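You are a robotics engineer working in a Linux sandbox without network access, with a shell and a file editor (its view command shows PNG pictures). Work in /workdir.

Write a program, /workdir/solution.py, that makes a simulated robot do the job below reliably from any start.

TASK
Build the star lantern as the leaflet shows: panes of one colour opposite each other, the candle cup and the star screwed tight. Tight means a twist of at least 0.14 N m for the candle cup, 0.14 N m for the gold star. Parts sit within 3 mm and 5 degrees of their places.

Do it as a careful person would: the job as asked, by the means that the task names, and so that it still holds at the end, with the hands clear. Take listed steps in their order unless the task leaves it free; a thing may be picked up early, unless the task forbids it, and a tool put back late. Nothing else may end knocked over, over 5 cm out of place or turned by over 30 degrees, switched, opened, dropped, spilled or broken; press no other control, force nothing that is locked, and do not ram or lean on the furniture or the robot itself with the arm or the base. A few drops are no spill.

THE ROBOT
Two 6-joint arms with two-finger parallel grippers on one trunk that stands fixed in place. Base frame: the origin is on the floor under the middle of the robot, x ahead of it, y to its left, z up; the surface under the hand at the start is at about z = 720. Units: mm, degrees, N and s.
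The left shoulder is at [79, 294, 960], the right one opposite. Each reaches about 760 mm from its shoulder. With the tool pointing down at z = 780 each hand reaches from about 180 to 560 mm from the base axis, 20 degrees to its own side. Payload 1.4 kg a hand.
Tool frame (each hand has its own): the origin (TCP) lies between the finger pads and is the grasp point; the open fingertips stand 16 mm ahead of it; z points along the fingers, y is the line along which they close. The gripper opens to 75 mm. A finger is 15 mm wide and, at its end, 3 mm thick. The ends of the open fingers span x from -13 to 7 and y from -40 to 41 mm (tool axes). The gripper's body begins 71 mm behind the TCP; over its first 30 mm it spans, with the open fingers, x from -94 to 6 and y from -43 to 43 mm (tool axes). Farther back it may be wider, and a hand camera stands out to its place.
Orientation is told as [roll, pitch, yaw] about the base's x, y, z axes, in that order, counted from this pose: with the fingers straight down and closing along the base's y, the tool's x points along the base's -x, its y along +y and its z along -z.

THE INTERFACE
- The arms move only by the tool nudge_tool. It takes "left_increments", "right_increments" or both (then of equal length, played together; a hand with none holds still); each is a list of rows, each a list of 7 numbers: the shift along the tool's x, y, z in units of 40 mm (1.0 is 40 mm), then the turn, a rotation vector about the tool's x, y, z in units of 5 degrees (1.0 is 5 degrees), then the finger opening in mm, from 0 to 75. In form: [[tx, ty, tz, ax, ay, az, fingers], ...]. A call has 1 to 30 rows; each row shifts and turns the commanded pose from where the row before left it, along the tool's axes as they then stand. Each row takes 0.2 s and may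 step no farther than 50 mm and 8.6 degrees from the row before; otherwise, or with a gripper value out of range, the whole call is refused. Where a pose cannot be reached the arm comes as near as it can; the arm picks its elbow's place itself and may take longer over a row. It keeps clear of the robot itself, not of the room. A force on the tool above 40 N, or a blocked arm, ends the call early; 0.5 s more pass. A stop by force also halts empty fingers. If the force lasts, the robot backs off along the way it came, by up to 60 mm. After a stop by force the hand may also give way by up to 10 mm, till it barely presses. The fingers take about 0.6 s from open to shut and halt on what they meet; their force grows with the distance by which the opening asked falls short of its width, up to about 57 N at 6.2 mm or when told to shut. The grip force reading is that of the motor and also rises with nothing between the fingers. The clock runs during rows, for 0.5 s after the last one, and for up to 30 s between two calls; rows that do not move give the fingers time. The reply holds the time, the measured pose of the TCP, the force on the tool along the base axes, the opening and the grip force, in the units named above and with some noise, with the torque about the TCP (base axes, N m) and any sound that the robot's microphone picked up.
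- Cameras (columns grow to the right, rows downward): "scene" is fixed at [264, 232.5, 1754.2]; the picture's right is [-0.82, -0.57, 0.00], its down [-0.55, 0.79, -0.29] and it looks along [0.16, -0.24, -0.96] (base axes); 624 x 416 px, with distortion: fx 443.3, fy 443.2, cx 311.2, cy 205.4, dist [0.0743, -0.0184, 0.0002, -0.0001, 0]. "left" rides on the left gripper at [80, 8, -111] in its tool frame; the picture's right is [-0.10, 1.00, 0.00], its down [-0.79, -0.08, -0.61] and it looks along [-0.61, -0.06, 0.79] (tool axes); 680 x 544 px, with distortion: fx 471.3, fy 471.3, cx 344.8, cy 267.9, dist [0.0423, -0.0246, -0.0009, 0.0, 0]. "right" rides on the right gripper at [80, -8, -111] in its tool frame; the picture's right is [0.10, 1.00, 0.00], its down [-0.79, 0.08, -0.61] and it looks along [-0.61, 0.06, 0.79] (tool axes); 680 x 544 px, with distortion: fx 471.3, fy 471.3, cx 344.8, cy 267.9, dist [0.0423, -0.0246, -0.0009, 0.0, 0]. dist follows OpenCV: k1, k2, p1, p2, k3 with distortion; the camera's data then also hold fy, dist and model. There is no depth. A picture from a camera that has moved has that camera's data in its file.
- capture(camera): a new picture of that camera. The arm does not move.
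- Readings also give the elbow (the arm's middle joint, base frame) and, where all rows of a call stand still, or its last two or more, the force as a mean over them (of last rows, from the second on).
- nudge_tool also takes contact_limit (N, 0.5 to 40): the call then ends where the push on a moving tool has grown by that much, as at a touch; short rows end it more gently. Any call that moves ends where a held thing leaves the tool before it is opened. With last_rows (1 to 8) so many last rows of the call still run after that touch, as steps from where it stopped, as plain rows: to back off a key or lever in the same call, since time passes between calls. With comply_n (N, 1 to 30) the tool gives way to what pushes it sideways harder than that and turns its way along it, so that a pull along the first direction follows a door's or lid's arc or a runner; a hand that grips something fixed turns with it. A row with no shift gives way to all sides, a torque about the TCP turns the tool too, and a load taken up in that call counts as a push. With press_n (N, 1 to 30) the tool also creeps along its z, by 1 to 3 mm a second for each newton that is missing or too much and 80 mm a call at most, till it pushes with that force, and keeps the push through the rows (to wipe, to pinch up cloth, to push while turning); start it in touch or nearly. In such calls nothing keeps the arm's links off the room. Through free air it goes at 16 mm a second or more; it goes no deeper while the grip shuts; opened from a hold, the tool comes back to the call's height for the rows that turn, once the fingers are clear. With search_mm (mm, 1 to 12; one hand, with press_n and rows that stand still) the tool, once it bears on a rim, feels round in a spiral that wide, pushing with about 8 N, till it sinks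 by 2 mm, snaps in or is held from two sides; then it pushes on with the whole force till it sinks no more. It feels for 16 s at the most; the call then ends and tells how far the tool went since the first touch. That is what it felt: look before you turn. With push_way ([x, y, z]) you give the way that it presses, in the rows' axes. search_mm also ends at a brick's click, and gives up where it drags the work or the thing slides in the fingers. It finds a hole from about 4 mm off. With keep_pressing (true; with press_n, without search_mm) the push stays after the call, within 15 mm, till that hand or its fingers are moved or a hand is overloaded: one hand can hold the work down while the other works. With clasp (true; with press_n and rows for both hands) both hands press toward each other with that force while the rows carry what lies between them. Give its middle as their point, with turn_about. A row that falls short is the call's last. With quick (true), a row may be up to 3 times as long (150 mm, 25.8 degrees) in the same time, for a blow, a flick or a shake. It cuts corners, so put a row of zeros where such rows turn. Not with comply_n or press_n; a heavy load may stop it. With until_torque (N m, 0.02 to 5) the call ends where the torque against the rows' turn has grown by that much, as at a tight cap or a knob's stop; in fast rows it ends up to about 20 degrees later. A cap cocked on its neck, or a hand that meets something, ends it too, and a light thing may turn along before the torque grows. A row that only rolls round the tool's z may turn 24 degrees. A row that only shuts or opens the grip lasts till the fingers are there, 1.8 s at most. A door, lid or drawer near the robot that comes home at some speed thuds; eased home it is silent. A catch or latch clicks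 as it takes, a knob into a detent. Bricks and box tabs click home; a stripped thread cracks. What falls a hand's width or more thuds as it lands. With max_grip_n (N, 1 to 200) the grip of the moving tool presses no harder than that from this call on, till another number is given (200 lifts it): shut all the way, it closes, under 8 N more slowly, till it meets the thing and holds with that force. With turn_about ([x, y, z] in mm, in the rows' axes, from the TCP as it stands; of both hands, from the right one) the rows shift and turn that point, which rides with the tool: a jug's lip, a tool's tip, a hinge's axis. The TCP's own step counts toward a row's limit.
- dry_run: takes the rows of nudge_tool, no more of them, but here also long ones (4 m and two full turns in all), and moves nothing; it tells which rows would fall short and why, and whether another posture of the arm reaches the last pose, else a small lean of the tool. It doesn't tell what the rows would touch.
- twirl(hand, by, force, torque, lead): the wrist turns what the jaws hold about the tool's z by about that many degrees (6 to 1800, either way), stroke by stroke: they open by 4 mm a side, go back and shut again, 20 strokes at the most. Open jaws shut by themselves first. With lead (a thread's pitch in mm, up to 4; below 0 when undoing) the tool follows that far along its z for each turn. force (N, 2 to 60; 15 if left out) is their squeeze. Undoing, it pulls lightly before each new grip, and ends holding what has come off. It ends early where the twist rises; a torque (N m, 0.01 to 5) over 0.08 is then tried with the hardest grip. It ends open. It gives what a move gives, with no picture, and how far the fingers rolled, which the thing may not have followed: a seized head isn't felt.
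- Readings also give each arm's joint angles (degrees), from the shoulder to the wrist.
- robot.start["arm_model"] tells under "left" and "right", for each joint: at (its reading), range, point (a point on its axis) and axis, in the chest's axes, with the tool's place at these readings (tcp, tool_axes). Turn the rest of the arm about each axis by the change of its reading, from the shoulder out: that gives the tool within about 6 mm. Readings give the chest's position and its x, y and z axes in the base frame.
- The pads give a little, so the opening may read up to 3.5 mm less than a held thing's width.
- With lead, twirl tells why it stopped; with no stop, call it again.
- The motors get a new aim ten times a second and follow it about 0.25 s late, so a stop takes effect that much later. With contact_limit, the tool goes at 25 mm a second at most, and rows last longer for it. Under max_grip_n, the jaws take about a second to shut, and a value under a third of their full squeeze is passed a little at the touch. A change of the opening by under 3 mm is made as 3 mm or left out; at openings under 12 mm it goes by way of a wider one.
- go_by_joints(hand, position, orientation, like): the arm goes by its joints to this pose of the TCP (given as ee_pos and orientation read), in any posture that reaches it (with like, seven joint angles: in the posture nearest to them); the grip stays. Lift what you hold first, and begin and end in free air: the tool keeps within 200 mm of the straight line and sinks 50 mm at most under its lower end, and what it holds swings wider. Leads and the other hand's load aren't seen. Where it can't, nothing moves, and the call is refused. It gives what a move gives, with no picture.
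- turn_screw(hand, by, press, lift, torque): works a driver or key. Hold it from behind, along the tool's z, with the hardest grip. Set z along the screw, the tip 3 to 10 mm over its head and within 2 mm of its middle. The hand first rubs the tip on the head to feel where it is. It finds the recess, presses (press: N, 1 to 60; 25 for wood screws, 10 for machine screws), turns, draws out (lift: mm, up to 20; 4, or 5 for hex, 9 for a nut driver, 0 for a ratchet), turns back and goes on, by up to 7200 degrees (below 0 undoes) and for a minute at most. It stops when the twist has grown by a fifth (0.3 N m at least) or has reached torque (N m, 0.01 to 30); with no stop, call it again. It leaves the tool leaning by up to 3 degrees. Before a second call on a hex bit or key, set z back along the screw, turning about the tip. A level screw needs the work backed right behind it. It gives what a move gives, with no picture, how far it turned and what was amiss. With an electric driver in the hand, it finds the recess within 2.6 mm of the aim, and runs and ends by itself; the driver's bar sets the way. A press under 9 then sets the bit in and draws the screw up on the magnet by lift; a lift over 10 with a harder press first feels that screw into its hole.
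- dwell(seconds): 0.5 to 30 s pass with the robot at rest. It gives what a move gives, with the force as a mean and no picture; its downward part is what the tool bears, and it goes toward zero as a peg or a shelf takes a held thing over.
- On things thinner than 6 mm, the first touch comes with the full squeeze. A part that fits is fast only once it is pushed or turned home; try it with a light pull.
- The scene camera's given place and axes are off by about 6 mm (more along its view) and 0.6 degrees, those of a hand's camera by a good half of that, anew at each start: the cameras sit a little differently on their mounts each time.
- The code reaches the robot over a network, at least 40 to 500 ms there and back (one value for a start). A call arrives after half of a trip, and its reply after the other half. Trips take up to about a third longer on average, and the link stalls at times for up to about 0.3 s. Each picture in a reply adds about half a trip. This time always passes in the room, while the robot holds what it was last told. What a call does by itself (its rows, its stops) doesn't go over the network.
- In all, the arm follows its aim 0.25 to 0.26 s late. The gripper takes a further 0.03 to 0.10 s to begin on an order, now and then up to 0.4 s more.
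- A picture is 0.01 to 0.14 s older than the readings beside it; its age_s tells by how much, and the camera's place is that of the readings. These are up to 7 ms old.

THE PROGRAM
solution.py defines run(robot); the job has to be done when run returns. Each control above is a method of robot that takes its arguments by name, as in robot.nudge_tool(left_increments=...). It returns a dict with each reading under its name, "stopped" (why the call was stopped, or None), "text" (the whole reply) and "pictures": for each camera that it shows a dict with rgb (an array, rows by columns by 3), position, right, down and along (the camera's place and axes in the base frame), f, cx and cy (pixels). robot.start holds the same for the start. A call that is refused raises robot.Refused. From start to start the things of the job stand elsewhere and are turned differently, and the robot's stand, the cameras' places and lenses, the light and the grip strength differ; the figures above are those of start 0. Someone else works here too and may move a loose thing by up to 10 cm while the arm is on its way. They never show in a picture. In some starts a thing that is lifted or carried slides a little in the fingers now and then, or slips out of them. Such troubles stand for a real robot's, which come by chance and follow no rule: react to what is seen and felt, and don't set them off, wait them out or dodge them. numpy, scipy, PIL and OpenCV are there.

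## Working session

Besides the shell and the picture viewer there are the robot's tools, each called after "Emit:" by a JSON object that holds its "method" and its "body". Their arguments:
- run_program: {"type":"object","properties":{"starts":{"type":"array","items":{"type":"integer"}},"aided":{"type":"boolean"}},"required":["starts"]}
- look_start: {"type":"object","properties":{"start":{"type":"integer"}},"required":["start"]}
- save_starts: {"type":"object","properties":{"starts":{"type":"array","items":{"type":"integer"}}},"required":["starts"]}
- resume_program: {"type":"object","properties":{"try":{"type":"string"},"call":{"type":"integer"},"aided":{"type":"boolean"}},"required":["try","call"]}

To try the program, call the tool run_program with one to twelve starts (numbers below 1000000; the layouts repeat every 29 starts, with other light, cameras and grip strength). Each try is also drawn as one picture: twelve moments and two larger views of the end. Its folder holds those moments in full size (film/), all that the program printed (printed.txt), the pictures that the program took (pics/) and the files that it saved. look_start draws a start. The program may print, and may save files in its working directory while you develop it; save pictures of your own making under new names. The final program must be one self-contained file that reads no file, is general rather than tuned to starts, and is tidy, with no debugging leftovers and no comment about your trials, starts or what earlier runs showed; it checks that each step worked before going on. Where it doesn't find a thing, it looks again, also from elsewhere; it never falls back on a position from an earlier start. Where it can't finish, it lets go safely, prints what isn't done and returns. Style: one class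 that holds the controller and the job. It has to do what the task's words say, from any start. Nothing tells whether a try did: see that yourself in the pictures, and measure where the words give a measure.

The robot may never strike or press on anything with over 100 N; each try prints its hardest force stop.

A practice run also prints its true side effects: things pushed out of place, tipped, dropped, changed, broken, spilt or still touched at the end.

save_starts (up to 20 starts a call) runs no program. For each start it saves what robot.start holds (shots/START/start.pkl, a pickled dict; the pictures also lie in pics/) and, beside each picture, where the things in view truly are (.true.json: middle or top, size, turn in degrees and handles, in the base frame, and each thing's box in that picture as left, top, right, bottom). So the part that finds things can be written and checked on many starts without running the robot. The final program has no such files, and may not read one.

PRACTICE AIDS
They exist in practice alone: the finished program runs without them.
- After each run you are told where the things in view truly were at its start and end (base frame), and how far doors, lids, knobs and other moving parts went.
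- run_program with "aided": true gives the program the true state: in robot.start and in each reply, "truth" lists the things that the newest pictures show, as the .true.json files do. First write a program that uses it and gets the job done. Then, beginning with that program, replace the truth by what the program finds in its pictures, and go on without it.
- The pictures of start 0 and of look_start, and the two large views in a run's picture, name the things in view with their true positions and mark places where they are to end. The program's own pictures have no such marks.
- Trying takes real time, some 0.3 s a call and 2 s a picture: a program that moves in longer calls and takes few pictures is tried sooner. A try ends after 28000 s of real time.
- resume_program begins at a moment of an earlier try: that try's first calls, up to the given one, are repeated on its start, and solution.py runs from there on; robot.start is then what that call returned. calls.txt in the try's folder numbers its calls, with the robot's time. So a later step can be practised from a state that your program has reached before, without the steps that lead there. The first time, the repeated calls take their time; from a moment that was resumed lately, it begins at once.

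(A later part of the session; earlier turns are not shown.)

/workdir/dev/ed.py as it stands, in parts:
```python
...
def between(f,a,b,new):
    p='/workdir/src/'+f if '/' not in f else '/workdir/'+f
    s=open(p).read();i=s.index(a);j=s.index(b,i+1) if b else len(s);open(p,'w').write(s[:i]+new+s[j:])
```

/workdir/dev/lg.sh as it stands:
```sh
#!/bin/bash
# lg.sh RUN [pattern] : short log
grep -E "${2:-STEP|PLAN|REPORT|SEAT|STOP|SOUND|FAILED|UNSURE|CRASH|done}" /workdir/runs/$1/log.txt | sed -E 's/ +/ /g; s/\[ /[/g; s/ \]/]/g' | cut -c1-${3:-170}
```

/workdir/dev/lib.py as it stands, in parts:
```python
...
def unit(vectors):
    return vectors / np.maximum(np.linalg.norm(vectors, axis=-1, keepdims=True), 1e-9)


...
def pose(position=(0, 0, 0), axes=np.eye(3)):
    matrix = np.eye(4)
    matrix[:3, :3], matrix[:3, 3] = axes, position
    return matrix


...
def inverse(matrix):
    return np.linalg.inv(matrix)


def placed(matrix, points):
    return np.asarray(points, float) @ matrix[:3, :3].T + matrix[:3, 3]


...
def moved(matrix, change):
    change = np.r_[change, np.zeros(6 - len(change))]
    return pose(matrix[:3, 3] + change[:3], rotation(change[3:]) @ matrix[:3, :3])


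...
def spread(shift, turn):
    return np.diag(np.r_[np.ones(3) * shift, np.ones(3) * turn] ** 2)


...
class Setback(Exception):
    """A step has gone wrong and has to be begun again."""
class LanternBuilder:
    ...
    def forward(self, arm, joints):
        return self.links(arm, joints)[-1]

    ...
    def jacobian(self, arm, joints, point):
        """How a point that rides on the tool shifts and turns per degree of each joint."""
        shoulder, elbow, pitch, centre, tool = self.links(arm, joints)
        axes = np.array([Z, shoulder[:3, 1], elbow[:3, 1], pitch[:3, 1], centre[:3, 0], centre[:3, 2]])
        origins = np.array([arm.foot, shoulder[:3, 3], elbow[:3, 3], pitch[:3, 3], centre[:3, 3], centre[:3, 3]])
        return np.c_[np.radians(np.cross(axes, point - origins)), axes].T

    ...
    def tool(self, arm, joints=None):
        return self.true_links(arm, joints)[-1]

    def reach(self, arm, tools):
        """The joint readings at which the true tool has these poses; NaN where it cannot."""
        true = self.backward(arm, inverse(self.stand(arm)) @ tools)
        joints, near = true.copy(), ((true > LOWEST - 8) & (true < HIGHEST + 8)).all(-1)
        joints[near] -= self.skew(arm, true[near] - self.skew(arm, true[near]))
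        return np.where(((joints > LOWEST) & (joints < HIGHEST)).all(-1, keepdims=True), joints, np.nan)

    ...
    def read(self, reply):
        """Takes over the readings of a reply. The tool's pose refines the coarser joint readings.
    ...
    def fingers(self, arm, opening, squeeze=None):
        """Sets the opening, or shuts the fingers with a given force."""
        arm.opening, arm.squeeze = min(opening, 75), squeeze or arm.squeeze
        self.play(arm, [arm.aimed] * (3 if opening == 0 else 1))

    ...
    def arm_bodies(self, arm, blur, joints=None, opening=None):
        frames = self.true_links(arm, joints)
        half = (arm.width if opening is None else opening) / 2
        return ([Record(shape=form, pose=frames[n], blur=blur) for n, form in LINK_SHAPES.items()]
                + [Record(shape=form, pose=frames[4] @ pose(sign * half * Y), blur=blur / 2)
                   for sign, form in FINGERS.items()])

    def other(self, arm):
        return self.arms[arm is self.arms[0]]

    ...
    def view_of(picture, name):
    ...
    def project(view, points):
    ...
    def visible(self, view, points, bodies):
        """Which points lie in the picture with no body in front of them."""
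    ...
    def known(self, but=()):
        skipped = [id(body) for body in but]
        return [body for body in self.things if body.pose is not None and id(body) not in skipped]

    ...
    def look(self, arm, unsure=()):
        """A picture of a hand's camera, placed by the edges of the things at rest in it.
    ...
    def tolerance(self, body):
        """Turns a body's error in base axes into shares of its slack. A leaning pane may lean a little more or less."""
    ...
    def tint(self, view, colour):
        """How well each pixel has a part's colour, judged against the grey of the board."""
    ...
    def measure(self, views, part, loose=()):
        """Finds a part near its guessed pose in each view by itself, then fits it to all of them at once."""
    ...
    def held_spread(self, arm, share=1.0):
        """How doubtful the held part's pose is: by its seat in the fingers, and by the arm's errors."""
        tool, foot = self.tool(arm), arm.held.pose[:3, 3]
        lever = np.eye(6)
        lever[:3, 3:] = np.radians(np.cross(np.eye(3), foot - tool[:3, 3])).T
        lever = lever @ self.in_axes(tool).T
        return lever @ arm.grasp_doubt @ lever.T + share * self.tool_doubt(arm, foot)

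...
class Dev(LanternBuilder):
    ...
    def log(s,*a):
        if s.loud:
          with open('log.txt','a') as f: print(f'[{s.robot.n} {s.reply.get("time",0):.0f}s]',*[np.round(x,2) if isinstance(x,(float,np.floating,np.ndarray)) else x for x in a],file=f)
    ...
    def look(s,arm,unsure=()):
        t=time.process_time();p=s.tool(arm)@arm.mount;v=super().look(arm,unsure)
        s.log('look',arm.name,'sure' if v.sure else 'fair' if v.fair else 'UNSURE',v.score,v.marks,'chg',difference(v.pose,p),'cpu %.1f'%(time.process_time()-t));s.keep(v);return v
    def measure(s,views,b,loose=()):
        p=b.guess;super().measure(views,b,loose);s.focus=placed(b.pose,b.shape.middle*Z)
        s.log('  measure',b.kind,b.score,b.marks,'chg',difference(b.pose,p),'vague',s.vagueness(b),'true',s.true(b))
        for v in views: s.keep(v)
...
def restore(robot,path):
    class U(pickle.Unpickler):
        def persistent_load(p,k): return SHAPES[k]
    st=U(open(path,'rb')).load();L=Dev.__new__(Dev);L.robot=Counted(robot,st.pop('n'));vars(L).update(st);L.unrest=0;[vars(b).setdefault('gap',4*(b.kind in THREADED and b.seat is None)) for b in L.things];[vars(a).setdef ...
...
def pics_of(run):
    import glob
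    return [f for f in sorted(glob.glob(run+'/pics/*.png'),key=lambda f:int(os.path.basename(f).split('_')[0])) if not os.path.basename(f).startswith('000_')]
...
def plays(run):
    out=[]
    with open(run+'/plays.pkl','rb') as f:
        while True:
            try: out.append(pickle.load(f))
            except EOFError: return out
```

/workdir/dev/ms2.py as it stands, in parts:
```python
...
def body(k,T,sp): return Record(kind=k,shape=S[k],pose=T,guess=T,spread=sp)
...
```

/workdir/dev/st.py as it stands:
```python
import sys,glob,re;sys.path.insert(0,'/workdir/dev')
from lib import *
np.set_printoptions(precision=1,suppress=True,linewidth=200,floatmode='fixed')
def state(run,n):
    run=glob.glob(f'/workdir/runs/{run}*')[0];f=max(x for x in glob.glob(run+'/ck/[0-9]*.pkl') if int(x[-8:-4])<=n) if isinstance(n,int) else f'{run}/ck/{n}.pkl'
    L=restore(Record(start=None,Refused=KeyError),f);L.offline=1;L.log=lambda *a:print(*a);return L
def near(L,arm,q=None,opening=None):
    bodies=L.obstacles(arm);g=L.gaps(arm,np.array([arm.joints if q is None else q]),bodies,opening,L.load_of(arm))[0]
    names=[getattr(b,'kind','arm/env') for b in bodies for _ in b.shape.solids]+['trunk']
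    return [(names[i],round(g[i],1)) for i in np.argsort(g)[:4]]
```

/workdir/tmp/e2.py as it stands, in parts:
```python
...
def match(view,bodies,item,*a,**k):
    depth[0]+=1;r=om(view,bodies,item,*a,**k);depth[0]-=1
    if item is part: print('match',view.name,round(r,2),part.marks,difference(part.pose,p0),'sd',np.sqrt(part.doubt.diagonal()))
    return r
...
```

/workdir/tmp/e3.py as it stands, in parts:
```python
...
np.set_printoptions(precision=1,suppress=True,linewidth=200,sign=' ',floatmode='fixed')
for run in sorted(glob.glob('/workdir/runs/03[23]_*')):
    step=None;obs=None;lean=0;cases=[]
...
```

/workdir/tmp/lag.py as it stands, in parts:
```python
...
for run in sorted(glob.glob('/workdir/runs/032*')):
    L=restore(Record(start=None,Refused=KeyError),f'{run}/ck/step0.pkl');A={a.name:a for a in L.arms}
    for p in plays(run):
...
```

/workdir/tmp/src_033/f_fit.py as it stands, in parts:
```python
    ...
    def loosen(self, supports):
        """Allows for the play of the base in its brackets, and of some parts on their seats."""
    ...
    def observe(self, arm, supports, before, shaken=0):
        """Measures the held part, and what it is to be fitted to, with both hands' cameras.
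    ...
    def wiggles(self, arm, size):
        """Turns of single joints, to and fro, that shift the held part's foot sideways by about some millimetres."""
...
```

View /workdir/tmp/m.png

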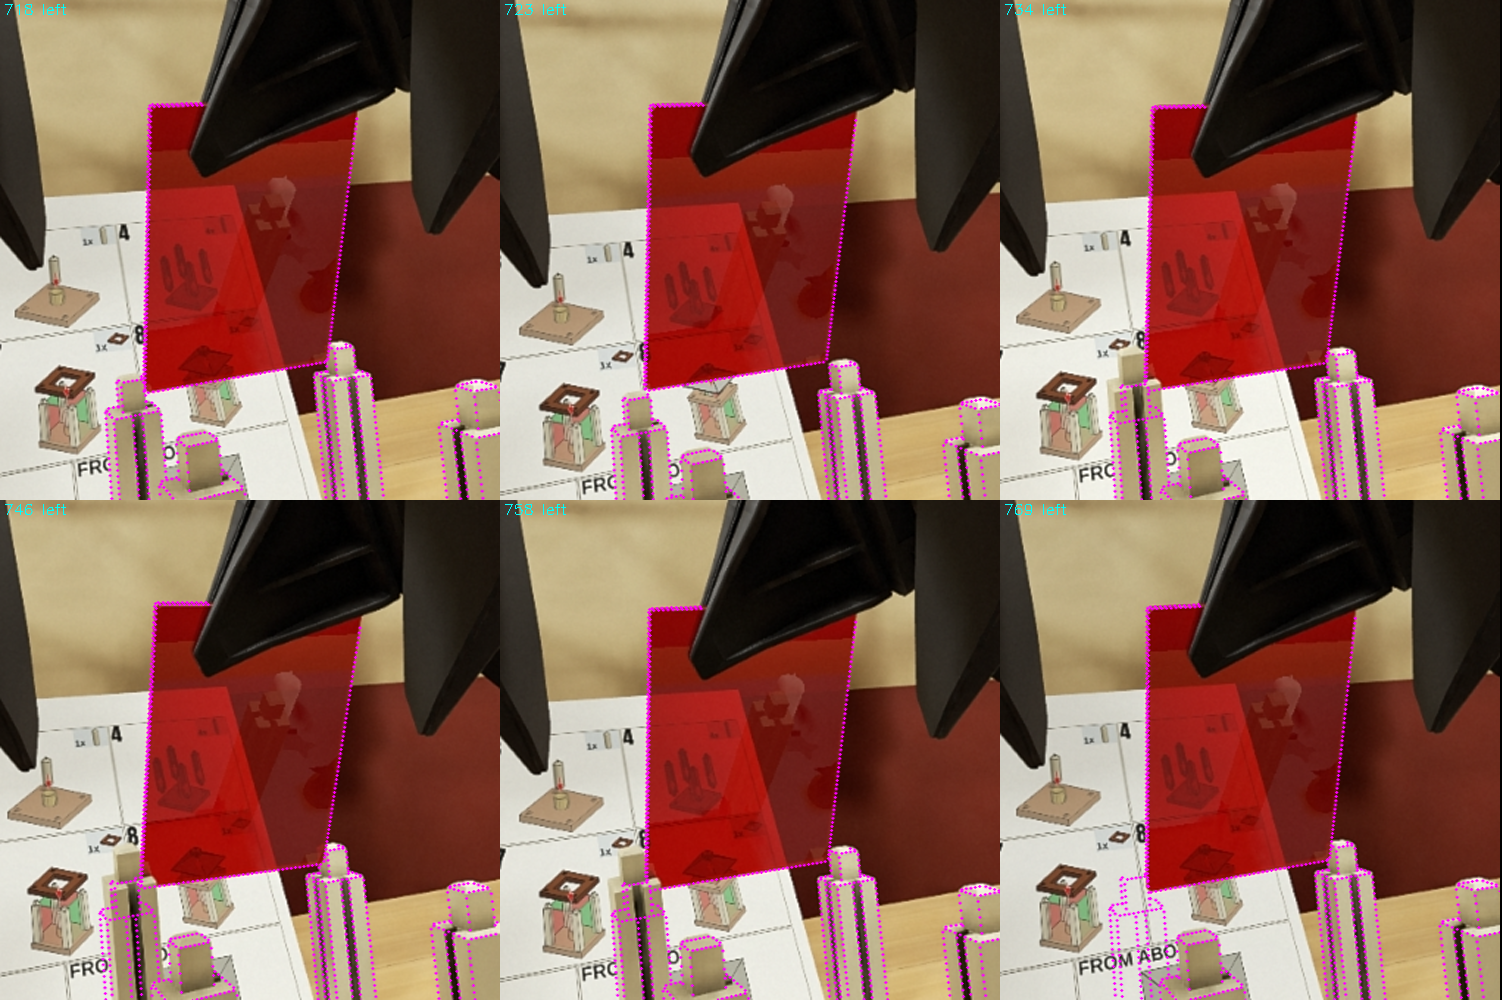

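```bash
cd /workdir; cat > tmp/sw.py <<'E'
import sys,re,glob;sys.path.insert(0,'/workdir/dev')
from st import *
np.set_printoptions(precision=2,suppress=True,linewidth=200,sign=' ',floatmode='fixed')
for run in sorted(glob.glob('/workdir/runs/033_*')):
    P={p['n']:p for p in plays(run)}
    lines=open(run+'/log.txt').read().split('\n');last=None
    for i,l in enumerate(lines):
        m=re.match(r'\[(\d+) .* line (\d+) (\[.*\])',l)
        if m: last=(int(m[1]),int(m[2]),m[3])
        m=re.match(r'\[(\d+) .* off SWUNG\d (\[.*?\])',l)
        if m and last and last[1]==19:
            p=P[int(m[1])-1];nx=[re.match(r'\[(\d+) .* line (\d+) (\[.*\])',k) for k in lines[i:i+12]];nx=[k for k in nx if k]
            a=np.array(last[2][1:-1].split(),float);b=np.array(m[2][1:-1].split(),float)
            print(run[-2:],m[1],p['arm'][0],'dq',p['q1']-p['q0'],'d',b-a,'z',b[2])
E
python tmp/sw.py
```

```text
58 283 r dq [ 0.04  2.06  0.05 -0.21 -0.05  0.00] d [ -6.27   1.73 -12.37   0.49   1.85  -0.01] z 5.49
58 378 r dq [ 0.00  1.38  0.48 -0.35  0.00 -0.01] d [ -2.04  -0.82 -16.50  -0.48   1.43   0.00] z 1.73
58 455 r dq [ 0.00  1.35  0.27 -0.20  0.00 -0.03] d [ -1.69  -0.93 -13.25  -0.63   1.28  -0.02] z 4.14
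58 554 r dq [ 0.00  1.09  0.15 -0.08  0.06  0.00] d [ -1.17  -0.97 -11.91  -0.80   0.83   0.03] z 8.19
58 614 r dq [ 0.00  0.83  0.15 -0.10  0.04 -0.06] d [-0.82 -0.56 -9.18 -0.56  0.62 -0.01] z 8.64
58 679 r dq [ 0.00  0.82  0.32 -0.11  0.00 -0.04] d [ -1.21  -1.23 -10.14  -0.69   0.70  -0.04] z 9.72
58 734 r dq [ 0.00  1.78 -0.01 -0.07  0.07  0.00] d [ -5.26  -1.82 -10.61  -0.57   1.58   0.05] z 7.6
58 809 r dq [ 0.00  1.92  0.00 -0.13  0.05 -0.00] d [ -5.54  -2.03 -11.40  -0.63   1.67   0.03] z 6.29
58 899 r dq [ 0.00  2.14  0.00 -0.19  0.05 -0.02] d [ -6.01  -2.24 -12.64  -0.68   1.83   0.04] z 6.24
58 1004 r dq [ 0.00  1.38  0.13 -0.08  0.01  0.00] d [ -1.33  -1.45 -14.52  -1.03   0.98   0.00] z 2.48
58 1077 r dq [ 0.00  2.04  0.06 -0.22  0.09  0.00] d [ -6.09  -1.96 -12.16  -0.60   1.77   0.07] z 5.16
58 1140 l dq [ 0.00  1.44  0.02  0.00  0.00  0.01] d [ -1.56   1.06 -13.43   0.80   1.21   0.00] z 6.05
59 283 r dq [ 0.00  1.83  0.00  0.00  0.00  0.00] d [ -5.84   2.41 -13.46   0.70   1.69   0.00] z 4.89
59 368 r dq [ 0.00  0.74  0.00  0.01  0.00 -0.03] d [-1.02 -0.25 -8.06 -0.16  0.76 -0.01] z 8.5
59 458 r dq [ 0.00  0.83  0.18 -0.24 -0.04 -0.02] d [-0.71 -0.33 -9.69 -0.18  0.76 -0.04] z 8.31
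59 536 r dq [ 0.02  0.95 -0.04  0.00  0.00  0.00] d [ -1.08  -0.05 -10.09  -0.19   0.89   0.02] z 9.04
60 325 r dq [ 0.04  2.07  0.09 -0.29 -0.02  0.08] d [ -5.97   1.84 -12.40   0.49   1.80   0.06] z 6.65
60 403 r dq [ 0.04  2.03  0.02 -0.31 -0.04  0.00] d [ -5.54  -1.81 -11.58  -0.58   1.66   0.00] z 6.23
60 492 l dq [ 0.00  1.97 -0.53  0.25  0.00  0.10] d [ -1.40   0.40 -17.26   0.43   1.73   0.03] z 3.36
60 586 l dq [ 0.00  0.65  0.29 -0.43 -0.02  0.12] d [-0.45  0.04 -7.62  0.12  0.60  0.02] z 10.65
60 670 l dq [ 0.00  1.45 -0.13  0.33 -0.00 -0.10] d [ -2.19   0.71 -14.55   0.42   1.49  -0.02] z 3.37
60 745 r dq [ 0.04  1.15 -0.24 -0.08  0.01  0.05] d [ 0.11  0.33 -8.63 -0.36  0.70  0.08] z 8.41
60 1040 r dq [ 0.00  1.15  0.18 -0.15  0.04 -0.02] d [ -1.05  -0.89 -12.46  -0.80   0.84   0.00] z 6.84
60 1148 r dq [ 0.00  1.48  0.22 -0.21  0.06 -0.01] d [ -1.27  -1.07 -15.89  -1.00   1.07   0.01] z 3.58
60 1301 r dq [ 0.00  1.88  0.09 -0.29  0.00  0.00] d [ -5.42  -2.06 -11.05  -0.58   1.56  -0.01] z 7.72
60 1386 r dq [-0.03  1.99  0.08 -0.29  0.00  0.00] d [ -5.60  -2.39 -11.57  -0.61   1.65  -0.05] z 6.47
61 304 l dq [-0.03  1.24  0.00 -0.15  0.00  0.08] d [ -1.60   2.99 -12.86   0.91   0.43   0.01] z 3.88
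61 391 r dq [ 0.00  0.75  0.19 -0.21  0.02 -0.06] d [-0.84 -0.32 -8.68 -0.27  0.71  0.00] z 9.43
61 518 r dq [ 0.00  0.74  0.46 -0.29  0.05  0.01] d [-1.40 -0.70 -9.15 -0.43  0.78  0.04] z 7.39
61 596 l dq [ 0.00  1.57  0.03 -0.02  0.02  0.00] d [ -1.88   1.08 -13.99   0.75   1.39   0.01] z 3.42
61 664 r dq [ 0.00  1.23  0.34 -0.18  0.03 -0.04] d [ -1.72  -1.18 -13.57  -0.80   1.09  -0.02] z 4.33
62 339 r dq [ 0.00  1.74  0.02 -0.14  0.00  0.00] d [ -5.36   1.17 -11.97   0.34   1.59   0.00] z 5.71
62 407 r dq [-0.03  1.20  0.11 -0.08  0.00  0.00] d [ -1.44  -0.59 -13.00  -0.17   1.21  -0.02] z 4.97
62 540 r dq [ 0.00  1.02  0.74 -1.05  0.02 -0.08] d [  0.42   0.15 -11.80  -0.10   0.77  -0.02] z 7.84
62 607 r dq [ 0.00  1.25  0.10 -0.08  0.03  0.00] d [ -1.43  -0.82 -13.00  -0.64   1.08   0.01] z 4.37
62 678 r dq [ 0.00  1.09  0.11 -0.11 -0.01 -0.01] d [ -1.19  -0.43 -10.77  -0.34   1.03  -0.02] z 7.29
67 299 r dq [ 0.00  1.99  0.04 -0.19  0.01  0.01] d [ -5.80  -2.00 -10.57  -0.60   1.75   0.00] z 8.37
67 380 r dq [ 0.00  1.38  0.16 -0.21  0.00 -0.01] d [ -1.10  -0.59 -14.00  -0.54   1.21  -0.01] z 3.76
67 574 r dq [ 0.02  1.89 -0.24  0.05  0.00  0.02] d [ -1.30  -0.56 -16.68  -0.70   1.50   0.03] z 0.71
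67 679 r dq [ 0.06  1.63  0.24 -0.09  0.00  0.00] d [ -2.51  -1.05 -14.64  -0.90   1.52   0.06] z 3.81
67 810 r dq [ 0.00  1.06  0.16 -0.15  0.00  0.00] d [ -0.81  -0.93 -10.65  -0.76   0.74  -0.01] z 5.63
67 895 r dq [ 0.00  1.44  0.12 -0.08  0.00 -0.01] d [ -1.51  -1.08 -12.76  -0.81   1.22  -0.03] z 5.35
68 394 r dq [ 0.00  1.57 -0.03  0.10  0.00 -0.02] d [ -5.60   1.07 -13.29   0.31   1.61  -0.02] z 6.57
68 478 r dq [ 0.00  1.18 -0.07 -0.21  0.01 -0.01] d [ -0.41  -0.10 -12.68  -0.15   0.91  -0.01] z 6.54
68 544 r dq [ 0.00  0.75  0.00 -0.06  0.00 -0.02] d [-0.70 -0.12 -7.31 -0.10  0.70 -0.01] z 10.84
68 622 r dq [ 0.00  1.19 -0.02  0.02  0.00  0.01] d [ -1.38  -0.86 -13.33  -0.60   1.04   0.00] z 3.92
68 691 r dq [ 0.00  1.25 -0.02  0.09 -0.01  0.00] d [ -1.82  -0.69 -13.42  -0.43   1.24  -0.01] z 5.94
83 354 r dq [ 0.00  1.64  0.01 -0.03 -0.01  0.01] d [ -5.29   1.18 -12.90   0.37   1.54  -0.01] z 5.16
83 417 r dq [ 0.00  0.79  0.09 -0.04  0.00  0.01] d [-1.09 -0.35 -9.88 -0.22  0.78  0.00] z 6.44
83 481 r dq [ 0.00  1.23  0.89 -0.76  0.00 -0.04] d [ -2.05  -0.70 -16.96  -0.40   1.33  -0.02] z 2.5
83 569 r dq [ 0.00  1.18  0.03  0.00  0.00 -0.01] d [ -1.18  -1.05 -13.91  -0.75   0.92   0.00] z 4.91
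83 649 r dq [ 0.00  1.12  0.07 -0.07  0.00  0.00] d [ -1.19  -0.75 -12.47  -0.54   0.97  -0.01] z 5.32
84 327 r dq [-0.04  1.84  0.06 -0.09  0.00  0.00] d [ -6.20   1.81 -13.75   0.60   1.72  -0.03] z 5.52
84 428 r dq [ 0.00  1.60  0.05 -0.06 -0.01  0.00] d [ -5.45   1.80 -12.09   0.51   1.53  -0.01] z 6.67
84 530 r dq [-0.01  1.75  0.03 -0.10  0.00  0.00] d [ -5.64   1.84 -12.92   0.55   1.61  -0.01] z 4.74
84 620 r dq [ 0.00  1.84  0.00 -0.05  0.00  0.00] d [ -5.92   2.03 -13.53   0.59   1.71  -0.01] z 4.4
84 696 r dq [-0.01  2.04  0.00 -0.01  0.03  0.01] d [ -6.79   2.25 -15.12   0.65   1.94   0.02] z 4.51
84 838 r dq [ 0.00  1.66  0.05 -0.22  0.00 -0.03] d [ -1.47  -0.15 -16.92  -0.09   1.53  -0.01] z 2.55
86 536 r dq [ 0.01  1.67  0.00  0.04  0.00  0.01] d [ -5.53   2.15 -12.56   0.59   1.61   0.03] z 6.09
86 639 r dq [ 0.00  0.61  0.10 -0.37  0.00  0.00] d [ 0.64  0.08 -6.13 -0.04  0.34  0.00] z 12.48
86 808 r dq [-0.02  1.18  0.00  0.00 -0.01  0.00] d [ -1.35  -0.37 -12.32  -0.12   1.19  -0.02] z 6.65
86 933 r dq [ 0.00  0.84  0.55 -0.90 -0.03 -0.02] d [  1.12   0.03 -10.18  -0.08   0.49  -0.02] z 7.08
```

```bash
cd /workdir; dev/lg.sh 033_start67 'STEP|PLAN|TOOK|REPORT|SEAT pane|LETGO|putback' 170 | sed -n '14,60p'; python - <<'E'
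import sys;sys.path.insert(0,'/workdir/dev')
from st import *
for run,n in (('033_start67',260),('033_start67',360),('033_start68',300)):
    fs=sorted(int(os.path.basename(f)[:4]) for f in glob.glob(f'runs/{run}/ck/0*.pkl'));n=min(fs,key=lambda k:abs(k-n))
    L=state(run,n+1);print(run,n,[(p.colour,placed(inverse(L.board.pose),p.pose[:3,3]).round()) for p in L.panes])
E
```

```text
[199 400s] STEP 7 the near left post cpu 54 MB 175
[199 400s] PLAN post left 3.57 grip [0. 0. 112.] tilt 20 berth h0 lean0 cpu 0
[211 422s] TOOK post 19.5 60.3
[240 478s] off LETGO [-1.74 -0.11 -13.88 0.12 0.21 -0.06] F [2.4 -0.2 6.5] aim-q [-0. 2.49 1.43 0.76 -0.18 0.15] w 19.5
[252 503s] STEP putback
[252 503s] PLAN pane right 3.61 grip [15. 0. 110.] tilt 50 berth h8 lean0 cpu 1
[267 540s] TOOK pane 2.1 59.9
[308 601s] off LETGO [-1.82 0.94 -20.8 -0.08 0.3 0.39] F [-1.3 -1.3 3.4] aim-q [-0.19 0.71 0.27 -1.17 -0.18 -0.12] w 2.1
[319 626s] putback True
[319 626s] STEP 8 the far red pane cpu 80 MB 182
[319 626s] PLAN pane right 3.68 grip [0. 0. 110.] tilt 50 berth h128 lean8 cpu 1
[332 651s] TOOK pane 2.1 59.6
[620 1019s] SEAT pane 0.5 [0.23 -0.31 0.15 0.06 0.22 -0.42]
[625 1036s] STEP 9 the near red pane cpu 118 MB 182
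[625 1036s] PLAN pane right 3.8 grip [15. 0. 110.] tilt 45 berth h0 lean0 cpu 0
[636 1056s] TOOK pane 2.1 59.8
[748 1203s] off LETGO [0.34 -1.55 -129.63 -0.35 -0.11 -0.52] F [0.7 0.6 5.8] aim-q [0. 2.68 1.83 3. -1.73 -0.5] w 2.1
[755 1210s] SEAT pane 0.49 [0.28 -0.3 0.47 -0.01 -0.07 0.12]
[760 1228s] STEP 10 the left green pane cpu 137 MB 182
[760 1228s] PLAN pane right 3.79 grip [0. 0. 110.] tilt 50 berth h24 lean0 cpu 1
[775 1258s] TOOK pane 2.1 59.8
[832 1345s] off LETGO [0.59 -0.33 -103.21 0.07 -0.11 -0.12] F [-0.1 -0.7 -1.3] aim-q [0. 0.19 -0.22 0.15 0.04 0.] w 2.1
[839 1353s] SEAT pane 0.56 [0.09 -0.35 0.44 0.17 -0.01 1.43]
[844 1371s] STEP 11 the right green pane cpu 149 MB 197
[844 1371s] PLAN pane right 3.79 grip [15. 0. 110.] tilt 45 berth h0 lean0 cpu 0
[854 1390s] TOOK pane 2.1 60.1
[920 1483s] off LETGO [-0.91 -0.34 -130.28 0.05 0.19 -0.49] F [1.8 2.5 7.5] aim-q [-0.03 2.78 1.77 3.77 0.9 0.54] w 2.1
[927 1490s] SEAT pane 0.51 [0.15 -0.13 0.2 0.14 0.07 0.81]
033_start67 257 [('green', array([-120.0, -225.0,    0.0])), ('green', array([-120.0, -277.0,    0.0])), ('red', array([-120.0, -329.0,    0.0])), ('red', array([-120.0, -381.0,    0.0]))]
033_start67 358 [('green', array([-119.0, -225.0,    0.0])), ('green', array([-120.0, -277.0,    0.0])), ('red', array([-120.0, -329.0,    0.0])), ('red', array([ 51.0,   1.0, 163.0]))]
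033_start68 297 [('red', array([-120.0, -225.0,    0.0])), ('green', array([-120.0, -277.0,   -0.0])), ('red', array([-120.0, -329.0,    0.0])), ('green', array([-120.0, -381.0,   -0.0]))]
```

```bash
cd /workdir; cat dev/st.py; cat > tmp/col.py <<'E'
import sys,json;sys.path.insert(0,'/workdir/dev')
from st import *
np.set_printoptions(precision=2,suppress=True,linewidth=200)
ims=[]
for run in sorted(glob.glob('runs/03[23]_*')):
    try: L=restore(Record(start=None,Refused=KeyError),run+'/ck/step0.pkl')
    except Exception:
        L=restore(Record(start=None,Refused=KeyError),run+'/ck/step4.pkl')
    fs=[f for f in pics_of(run) if 'scene' in f][:2];f=fs[1]
    d=json.load(open(f[:-3]+'json'));v=L.view_of({**d,'rgb':cv2.imread(f)[...,::-1]},'scene');v.pose=L.scene_pose
    for a in L.arms: a.joints=a.home
    v.screens=[b for a in L.arms for b in L.arm_bodies(a,5)]
    red=L.tint(v,'red')-L.tint(v,'green');grid=np.mgrid[-40:41:5, -1.5:1.6:3, 10:125:5].reshape(3,-1).T;o=[]
    for p in L.panes:
        P=placed(p.pose,grid);px=L.project(v,P[L.visible(v,P,L.known())]).round().astype(int);o.append((len(px),round(float(red[px[:,1],px[:,0]].sum()/(len(px)+10)),2)))
    print(run[-11:],[p.colour[0] for p in L.panes],o,(L.board.pose[:2,3]).round())
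    c=L.project(v,placed(L.board.pose,(-120,-300,60))).astype(int);im=cv2.copyMakeBorder(v.image[...,::-1].astype(np.uint8),60,60,60,60,0)[c[1]:c[1]+120,c[0]:c[0]+120]
    im=cv2.resize(im,None,fx=2,fy=2);cv2.putText(im,run[-2:],(3,14),0,0.5,(255,255,0),1);ims.append(im)
ims+=[ims[0]*0]*(-len(ims)%6)
cv2.imwrite('tmp/m.png',np.concatenate([np.concatenate(ims[i:i+6],1) for i in range(0,len(ims),6)]))
E
python tmp/col.py
```

```text
import sys,glob,re;sys.path.insert(0,'/workdir/dev')
from lib import *
np.set_printoptions(precision=1,suppress=True,linewidth=200,floatmode='fixed')
def state(run,n):
    run=glob.glob(f'/workdir/runs/{run}*')[0];f=max(x for x in glob.glob(run+'/ck/[0-9]*.pkl') if int(x[-8:-4])<=n) if isinstance(n,int) else f'{run}/ck/{n}.pkl'
    L=restore(Record(start=None,Refused=KeyError),f);L.offline=1;L.log=lambda *a:print(*a);return L
def near(L,arm,q=None,opening=None):
    bodies=L.obstacles(arm);g=L.gaps(arm,np.array([arm.joints if q is None else q]),bodies,opening,L.load_of(arm))[0]
    names=[getattr(b,'kind','arm/env') for b in bodies for _ in b.shape.solids]+['trunk']
    return [(names[i],round(g[i],1)) for i in np.argsort(g)[:4]]
032_start29 ['r', 'g', 'r', 'g'] [(357, 0.97), (357, -0.97), (357, 0.97), (345, -0.93)] [575.00  10.00]
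032_start30 ['r', 'g', 'r', 'g'] [(357, 0.82), (357, -0.93), (357, 0.95), (357, -0.96)] [634.00 -39.00]
032_start31 ['r', 'g', 'r', 'g'] [(357, 0.94), (357, -0.96), (357, 0.93), (357, -0.85)] [559.00   7.00]
032_start32 ['r', 'g', 'r', 'g'] [(357, 0.92), (357, -0.97), (357, 0.97), (357, -0.97)] [579.00  64.00]
032_start33 ['r', 'g', 'r', 'g'] [(357, 0.97), (357, -0.97), (357, 0.97), (357, -0.94)] [623.00 -91.00]
032_start38 ['r', 'g', 'r', 'g'] [(357, 0.73), (357, -0.84), (357, 0.95), (357, -0.96)] [528.00  22.00]
032_start39 ['r', 'g', 'r', 'g'] [(357, 0.96), (357, -0.94), (346, 0.92), (321, -0.9)] [679.00 -91.00]
032_start40 ['r', 'g', 'r', 'g'] [(229, 0.95), (252, -0.96), (287, 0.94), (357, -0.96)] [608.00 -90.00]
032_start50 ['r', 'g', 'r', 'g'] [(357, 0.91), (357, -0.95), (357, 0.97), (357, -0.96)] [622.00 -35.00]
032_start54 ['r', 'g', 'r', 'g'] [(357, 0.74), (357, -0.58), (357, 0.91), (357, -0.94)] [672.00   5.00]
032_start55 ['r', 'g', 'r', 'g'] [(357, 0.69), (357, -0.52), (357, 0.78), (245, -0.8)] [ 616.00 -147.00]
032_start57 ['r', 'g', 'r', 'g'] [(357, 0.87), (357, -0.96), (357, 0.97), (357, -0.96)] [ 619.00 -145.00]
033_start58 ['r', 'g', 'r', 'g'] [(357, 0.97), (343, -0.92), (297, 0.95), (282, -0.91)] [572.00   2.00]
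033_start59 ['r', 'g', 'r', 'g'] [(357, 0.83), (357, -0.91), (357, 0.95), (357, -0.95)] [623.00 -59.00]
033_start60 ['r', 'g', 'r', 'g'] [(280, 0.96), (72, -0.62), (47, 0.63), (34, -0.59)] [567.00   1.00]
033_start61 ['r', 'g', 'r', 'g'] [(357, 0.97), (331, -0.93), (305, 0.92), (279, -0.91)] [576.00  58.00]
033_start62 ['r', 'g', 'r', 'g'] [(357, 0.84), (357, -0.92), (357, 0.96), (357, -0.96)] [618.00 -82.00]
033_start67 ['g', 'g', 'r', 'r'] [(0, 0.0), (0, 0.0), (0, 0.0), (107, -0.14)] [520.00  30.00]
033_start68 ['r', 'g', 'r', 'g'] [(357, 0.97), (305, -0.89), (279, 0.92), (266, -0.87)] [675.00 -89.00]
033_start83 ['r', 'g', 'r', 'g'] [(357, 0.85), (357, -0.94), (357, 0.96), (357, -0.96)] [668.00  14.00]
033_start84 ['r', 'g', 'r', 'g'] [(357, 0.94), (357, -0.96), (357, 0.97), (357, -0.96)] [ 618.00 -141.00]
033_start86 ['r', 'g', 'r', 'g'] [(357, 0.97), (318, -0.87), (292, 0.9), (279, -0.83)] [ 633.00 -128.00]
```

View /workdir/tmp/m.png

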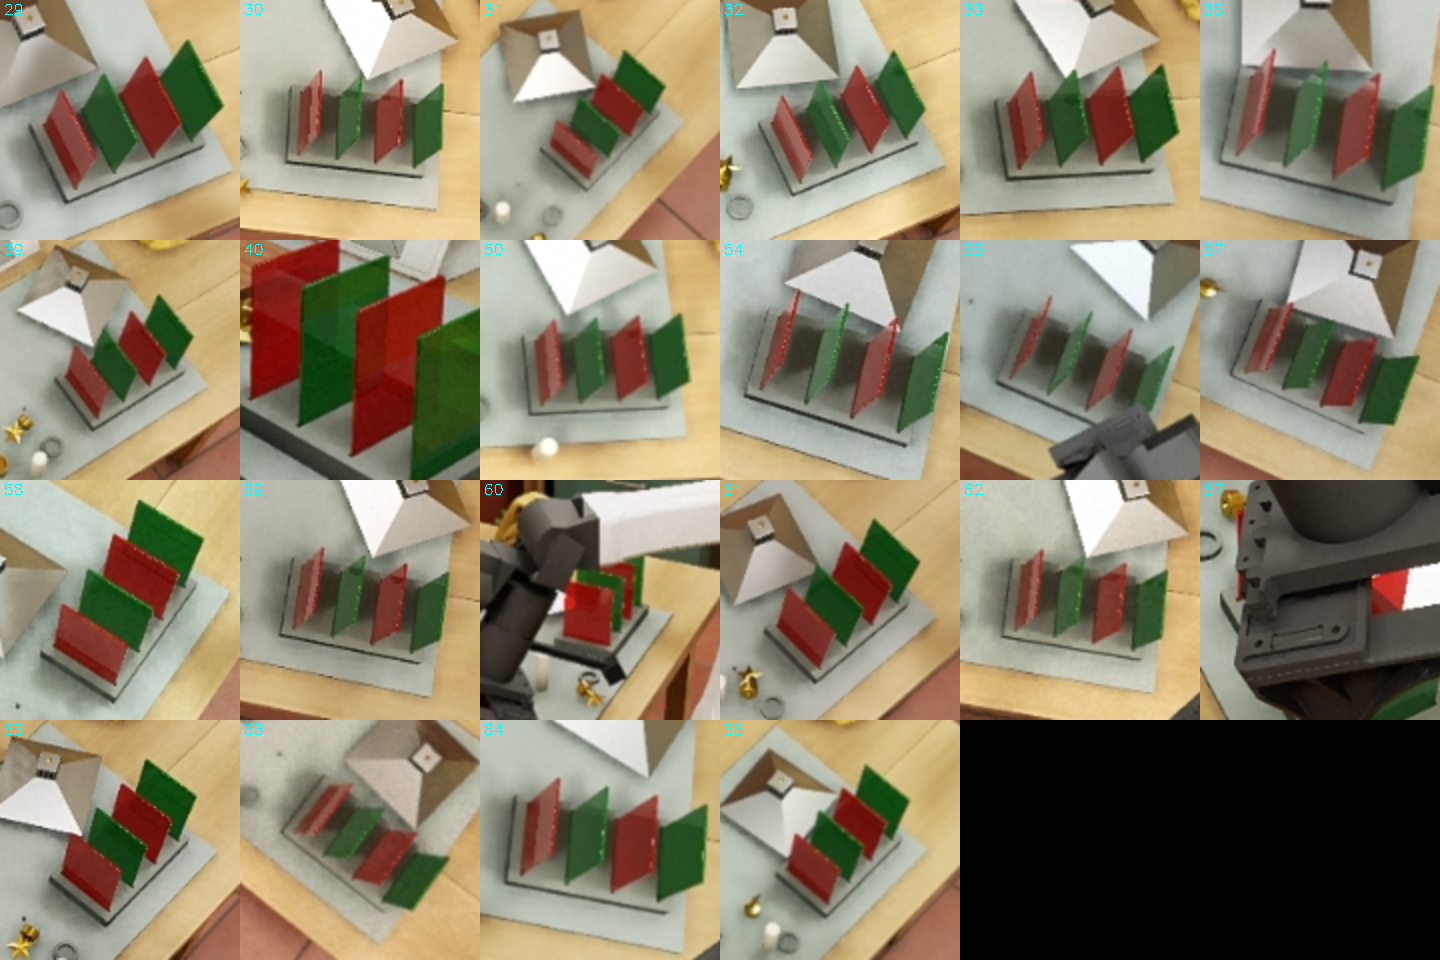

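```bash
cd /workdir; dev/lg.sh 033_start84 'STEP|PLAN|TOOK|REPORT|SEAT pane|LETGO|putback|IN |SOUND|STOP' 190 | sed -n '18,70p'
```

```text
[196 404s] off LETGO [-1.37 -1.4 -15.94 0.05 0.2 -0.21] F [-0.7 -0.1 5.9] aim-q [0. 2.71 1.97 3.32 0.6 -0.07] w 19.5
[208 429s] STEP 7 the near left post cpu 54 MB 176
[208 429s] PLAN post left 1.88 grip [0. 8. 112.] tilt 90 via cpu 10
[220 459s] TOOK post 19.4 53.5
[235 485s] PLAN post right 2.82 grip [0. 6.93 132.] tilt 60 berth h0 lean0 cpu 0
[251 516s] TOOK post 19.5 53.3
[276 560s] off IN True [-1.03 0.18 -6.16 -0.03 0.48 -0.11] F [-4. 0.3 1.5] aim-q [0. 2.13 0.01 0.27 -0. -0.] w 19.5
[278 563s] off LETGO [-1.39 0.02 -15.29 -0.01 0.3 -0.09] F [7.7 -0.8 7.8] aim-q [0. 2.92 1.37 1.91 -3.63 -0.26] w 19.5
[290 587s] STEP putback
[290 587s] PLAN pane right 3.93 grip [0. 0. 110.] tilt 50 berth h24 lean0 cpu 1
[303 609s] TOOK pane 2.1 53.5
[339 662s] off IN False [3.07 0.89 -1.58 0.18 -0.54 0.06] F [-6.1 2.4 7.6] aim-q [0.01 2.69 0.11 0.68 -0.46 0.03] w 2.1
[353 681s] off IN False [2.11 -0.61 -1.64 0.19 -0.72 0.05] F [-7.7 1.4 7.5] aim-q [0.18 2.81 0.04 0.59 -0.48 0.02] w 2.1
[388 722s] off IN False [3.29 0.72 -0.77 0.02 -0.18 0.12] F [-8.1 2.4 8.5] aim-q [0.13 2.69 0.11 0.69 -0.37 -0.01] w 2.1
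[441 783s] off IN False [2.95 0.07 -1.5 -0.41 -0.86 -1.18] F [-8.9 2.7 7.9] aim-q [0.16 2.65 0.11 0.69 -0.39 0.01] w 2.1
[455 802s] off IN False [2.91 -0.32 -2.81 -0.02 -0.45 -0.93] F [-6.8 1.5 6.2] aim-q [0.19 2.57 0.07 0.96 -0.48 0.] w 2.1
[498 851s] off IN False [3.24 1.44 -1.75 -0.17 -0.44 1.85] F [-7.9 3.1 8.2] aim-q [0.1 2.56 0.15 0.86 -0.7 -0.02] w 2.1
[545 906s] off IN False [3.71 1.89 -2.26 0.96 -0.81 1.41] F [-8.9 2.1 8.2] aim-q [0.11 2.77 0.16 0.57 -0.71 0.05] w 2.1
[565 931s] off IN False [4.03 0.51 -1.94 1.42 -0.11 0.2] F [-5.7 1.3 5.8] aim-q [0.16 2.66 0.08 0.96 -0.48 0.] w 2.1
[583 955s] off IN False [3.49 1.27 -0.83 0.28 -0.37 1.39] F [-5.5 2. 7.7] aim-q [0.04 2.63 0.11 0.78 -0.52 0.02] w 2.1
[587 962s] REPORT Setback: the pane does not go in
[631 1028s] off IN False [3.03 -0.9 -1.76 -0.03 -0.19 -0.17] F [-7.2 1.4 8.5] aim-q [0.19 2.86 0.27 0.52 -0.42 0.] w 2.1
[646 1049s] off IN False [3.61 -0.85 -1.58 0.38 -0.67 1.27] F [-6.5 1.4 8.1] aim-q [0.27 2.94 0.12 0.76 -0.58 0.01] w 2.1
[665 1072s] off IN False [4.1 1.4 -0.6 0.28 -0.35 0.56] F [-7.4 2. 10.3] aim-q [-0.01 2.86 0.26 0.59 -0.61 0.] w 2.1
[708 1122s] off IN True [1.77 1.42 -2.32 0.42 -0.25 0.22] F [-6.2 0.6 6.7] aim-q [0.02 2.78 0.05 0.67 -0.38 0.07] w 2.1
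[709 1126s] off LETGO [12.63 -2.48 -2.47 -0.36 -2.69 0.25] F [-4.9 1. 8.2] aim-q [0.17 2.3 0.65 -0.25 -0.63 0.13] w 2.1
[720 1153s] putback True
[720 1153s] STEP 8 the far red pane cpu 159 MB 176
[720 1153s] PLAN pane right 3.94 grip [0. 0. 110.] tilt 60 berth h128 lean24 cpu 0
[744 1194s] REPORT Setback: the grip on the pane has missed
[750 1210s] PLAN pane right 4.08 grip [0. 0. 110.] tilt 55 berth h128 lean24 cpu 0
[772 1244s] REPORT Setback: the grip on the pane has missed
[777 1260s] PLAN pane right 4.45 grip [0. 0. 102.] tilt 65 berth h128 lean24 cpu 0
[788 1282s] TOOK pane 2.1 53.2
[848 1358s] off IN True [-0.5 1.09 -3.65 0.07 0.33 0.14] F [-1.5 0.3 2.1] aim-q [0. 2.24 -0.04 0.08 -0.01 0.] w 2.1
[871 1400s] SEAT pane 0.05 [-0.44 -0.06 -0.34 0.01 -0.04 -0.08]
[871 1400s] REPORT Setback: the pane is not on its seat
[913 1499s] REPORT Setback: the pane is not to be found
[945 1568s] REPORT Setback: the pane is not to be found
[977 1635s] REPORT Setback: the pane is not to be found
[1009 1701s] REPORT Setback: the pane is not to be found
[1041 1768s] REPORT Setback: the pane is not to be found
[1073 1838s] REPORT Setback: the pane is not to be found
[1107 1914s] REPORT Setback: the pane is not to be found
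```

```bash
cd /workdir; cat dev/yw.py; ls -t tmp/*.py | head -8; cat $(ls -t tmp/*.py | sed -n 4p)
```

```text
import re,sys,glob,numpy as np
num=lambda s:np.array([float(x) for x in re.findall(r'-?\d+\.?\d*(?:e-?\d+)?',s)])
for run in sorted(glob.glob('/workdir/runs/033_*')):
    step=None;last=None;rows=[]
    for l in open(run+'/log.txt'):
        if ' STEP ' in l: step=l.split('STEP')[1].split()[0]
        m=re.search(r'measure pane ([\d.]+) (\d+).*vague ([\d.]+) true \[(.*?)\] t(\d+) y(-?[\d.]+)',l)
        if m: last=m
        m=re.search(r'obs \[(.*?)\] base \[(.*?)\]',l)
        if m and last and step in '8 9 10 11'.split(): o,b=num(m[1]),num(m[2]);e=(float(last[6])-o[5]-b[2]+45)%90-45;cur=(e,float(last[3]),num(last[4]))
        m=re.search(r'\[(\d+) .*off +IN (\w+) \[(.*?)\]',l)
        if m and step in '8 9 10 11'.split(): rows.append(f's{step}:{m[1]}{m[2][0]} e{cur[0]:.1f} v{cur[1]:.1f}')
    print(run[-2:],' | '.join(rows))
tmp/col.py
tmp/sw.py
tmp/e3.py
tmp/e2.py
tmp/e1.py
tmp/g.py
tmp/r.py
tmp/a.py
import sys;sys.path.insert(0,'/workdir/dev')
from lib import *
np.set_printoptions(precision=2,suppress=True,linewidth=200,sign=' ',floatmode='fixed')
run,n=sys.argv[1],int(sys.argv[2])
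L=replay('/workdir/runs/'+run,n)
arm=[a for a in L.arms if a.held][0];part=arm.held
p0=part.pose
om,osv,of=L.match,L.solve,L.fit
depth=[0]
def match(view,bodies,item,*a,**k):
    depth[0]+=1;r=om(view,bodies,item,*a,**k);depth[0]-=1
    if item is part: print('match',view.name,round(r,2),part.marks,difference(part.pose,p0),'sd',np.sqrt(part.doubt.diagonal()))
    return r
def solve(m,free,*a,**k):
    osv(m,free,*a,**k)
    if not depth[0]: print('   solve',a,difference(part.pose,p0),'sd',np.sqrt(part.doubt.diagonal()),'own',difference(free[1].pose,free[1].guess))
L.match,L.solve=match,solve
print('prior',np.sqrt(L.held_spread(arm).diagonal()))
posts=[p for p in L.posts if np.linalg.norm((p.pose-part.pose)[:2,3])<65]
L.observe(arm,posts,None)
```

```bash
cd /workdir; cat dev/ed.py; cat > tmp/edit1.py <<'E'
exec(open('/workdir/dev/ed.py').read())
between('f_fit.py','    def observe(self','    def wiggles(self','''    def observe(self, arm, supports, before, shaken=0):
        """Measures the held part, and what it is to be fitted to, with both hands' cameras. Gives the other hand's view.

        An earlier measurement is taken in, if there is one. But a pane, which its own camera sees only edge on,
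        is known best by lying flat between the fingers.
        """
        part, views = arm.held, [self.look(self.other(arm)), self.look(arm)]
        part.guess, part.spread = part.pose, self.held_spread(arm)
        if part.kind == 'pane':
            normal, up = np.sign(arm.grasp[1, 1]) * Y, unit(arm.grasp[:3, 2] * (1, 0, 1))
            part.guess = self.tool(arm) @ pose(arm.grasp[:3, 3] * (1, 0, 1), np.c_[np.cross(normal, up), normal, up])
            views.pop()
        elif before:
            part.guess = self.forward(arm, arm.joints) @ before.grasp
            part.spread = 3 * (before.doubt + shaken) + spread(0.25, 0.1)
        expected = part.pose
        self.measure(views, part, self.loosen(supports))
        if part.score < 0.5:
            part.guess, part.spread = expected, 16 * self.held_spread(arm)
            self.measure(views, part, self.loosen(supports))
        if part.score < 0.45 or part.marks < 25:
            part.pose = expected
            raise Setback(f'the {part.kind} is not seen in the hand')
        if any(body.score < 0.25 and body.marks > 60 for body in self.loosen(supports)):
            raise Setback('the lantern is not as it was')
        arm.grasp = inverse(self.tool(arm)) @ part.pose
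        if part.kind == 'post' and part.pose[:3, 0] @ expected[:3, 0] < 0.7:
            raise Setback('the grooves of the post face another way')
        return views[0]

    def over_mouth(self, arm, mouth, gap):
        """The tool pose from which the shoulder alone swings the held part into a mouth, and the weights of a miss there.

        A pane's swing leads between the posts' tenons first, and they guide it from there on. Its height matters little.
        """
        goal, pane = self.reach(arm, mouth @ inverse(arm.grasp)), arm.held.kind == 'pane'
        if np.isnan(goal).any():
            raise Setback(f'the seat of the {arm.held.kind} is out of reach with this grip')
        if pane:
            gap = np.clip(arm.held.pose[2, 3] - mouth[2, 3], max(0.9 * gap - 3, gap - 1 - 99 * (gap < 9)), gap + 4)
        swing = self.jacobian(arm, goal, mouth[:3, 3])[:, 1]
        above, along_swing = self.tool(arm, goal + gap / swing[2] * np.eye(6)[1]), np.eye(6)
        along_swing[:2, 2] = -swing[:2] / swing[2]
        if pane:
            above = moved(above, (along_swing[:3, 2] @ mouth[:3, 0]) * 9 * mouth[:3, 0])
        return above, self.tolerance(arm.held) @ along_swing

''')
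E
sed -n 1,5p tmp/edit1.py >/dev/null
```

```text
def sub(f,a,b,n=1):
    p='/workdir/src/'+f if '/' not in f else '/workdir/'+f
    s=open(p).read();assert a in s,(f,a);open(p,'w').write(s.replace(a,b) if n==0 else s.replace(a,b,n))
def between(f,a,b,new):
    p='/workdir/src/'+f if '/' not in f else '/workdir/'+f
    s=open(p).read();i=s.index(a);j=s.index(b,i+1) if b else len(s);open(p,'w').write(s[:i]+new+s[j:])
```

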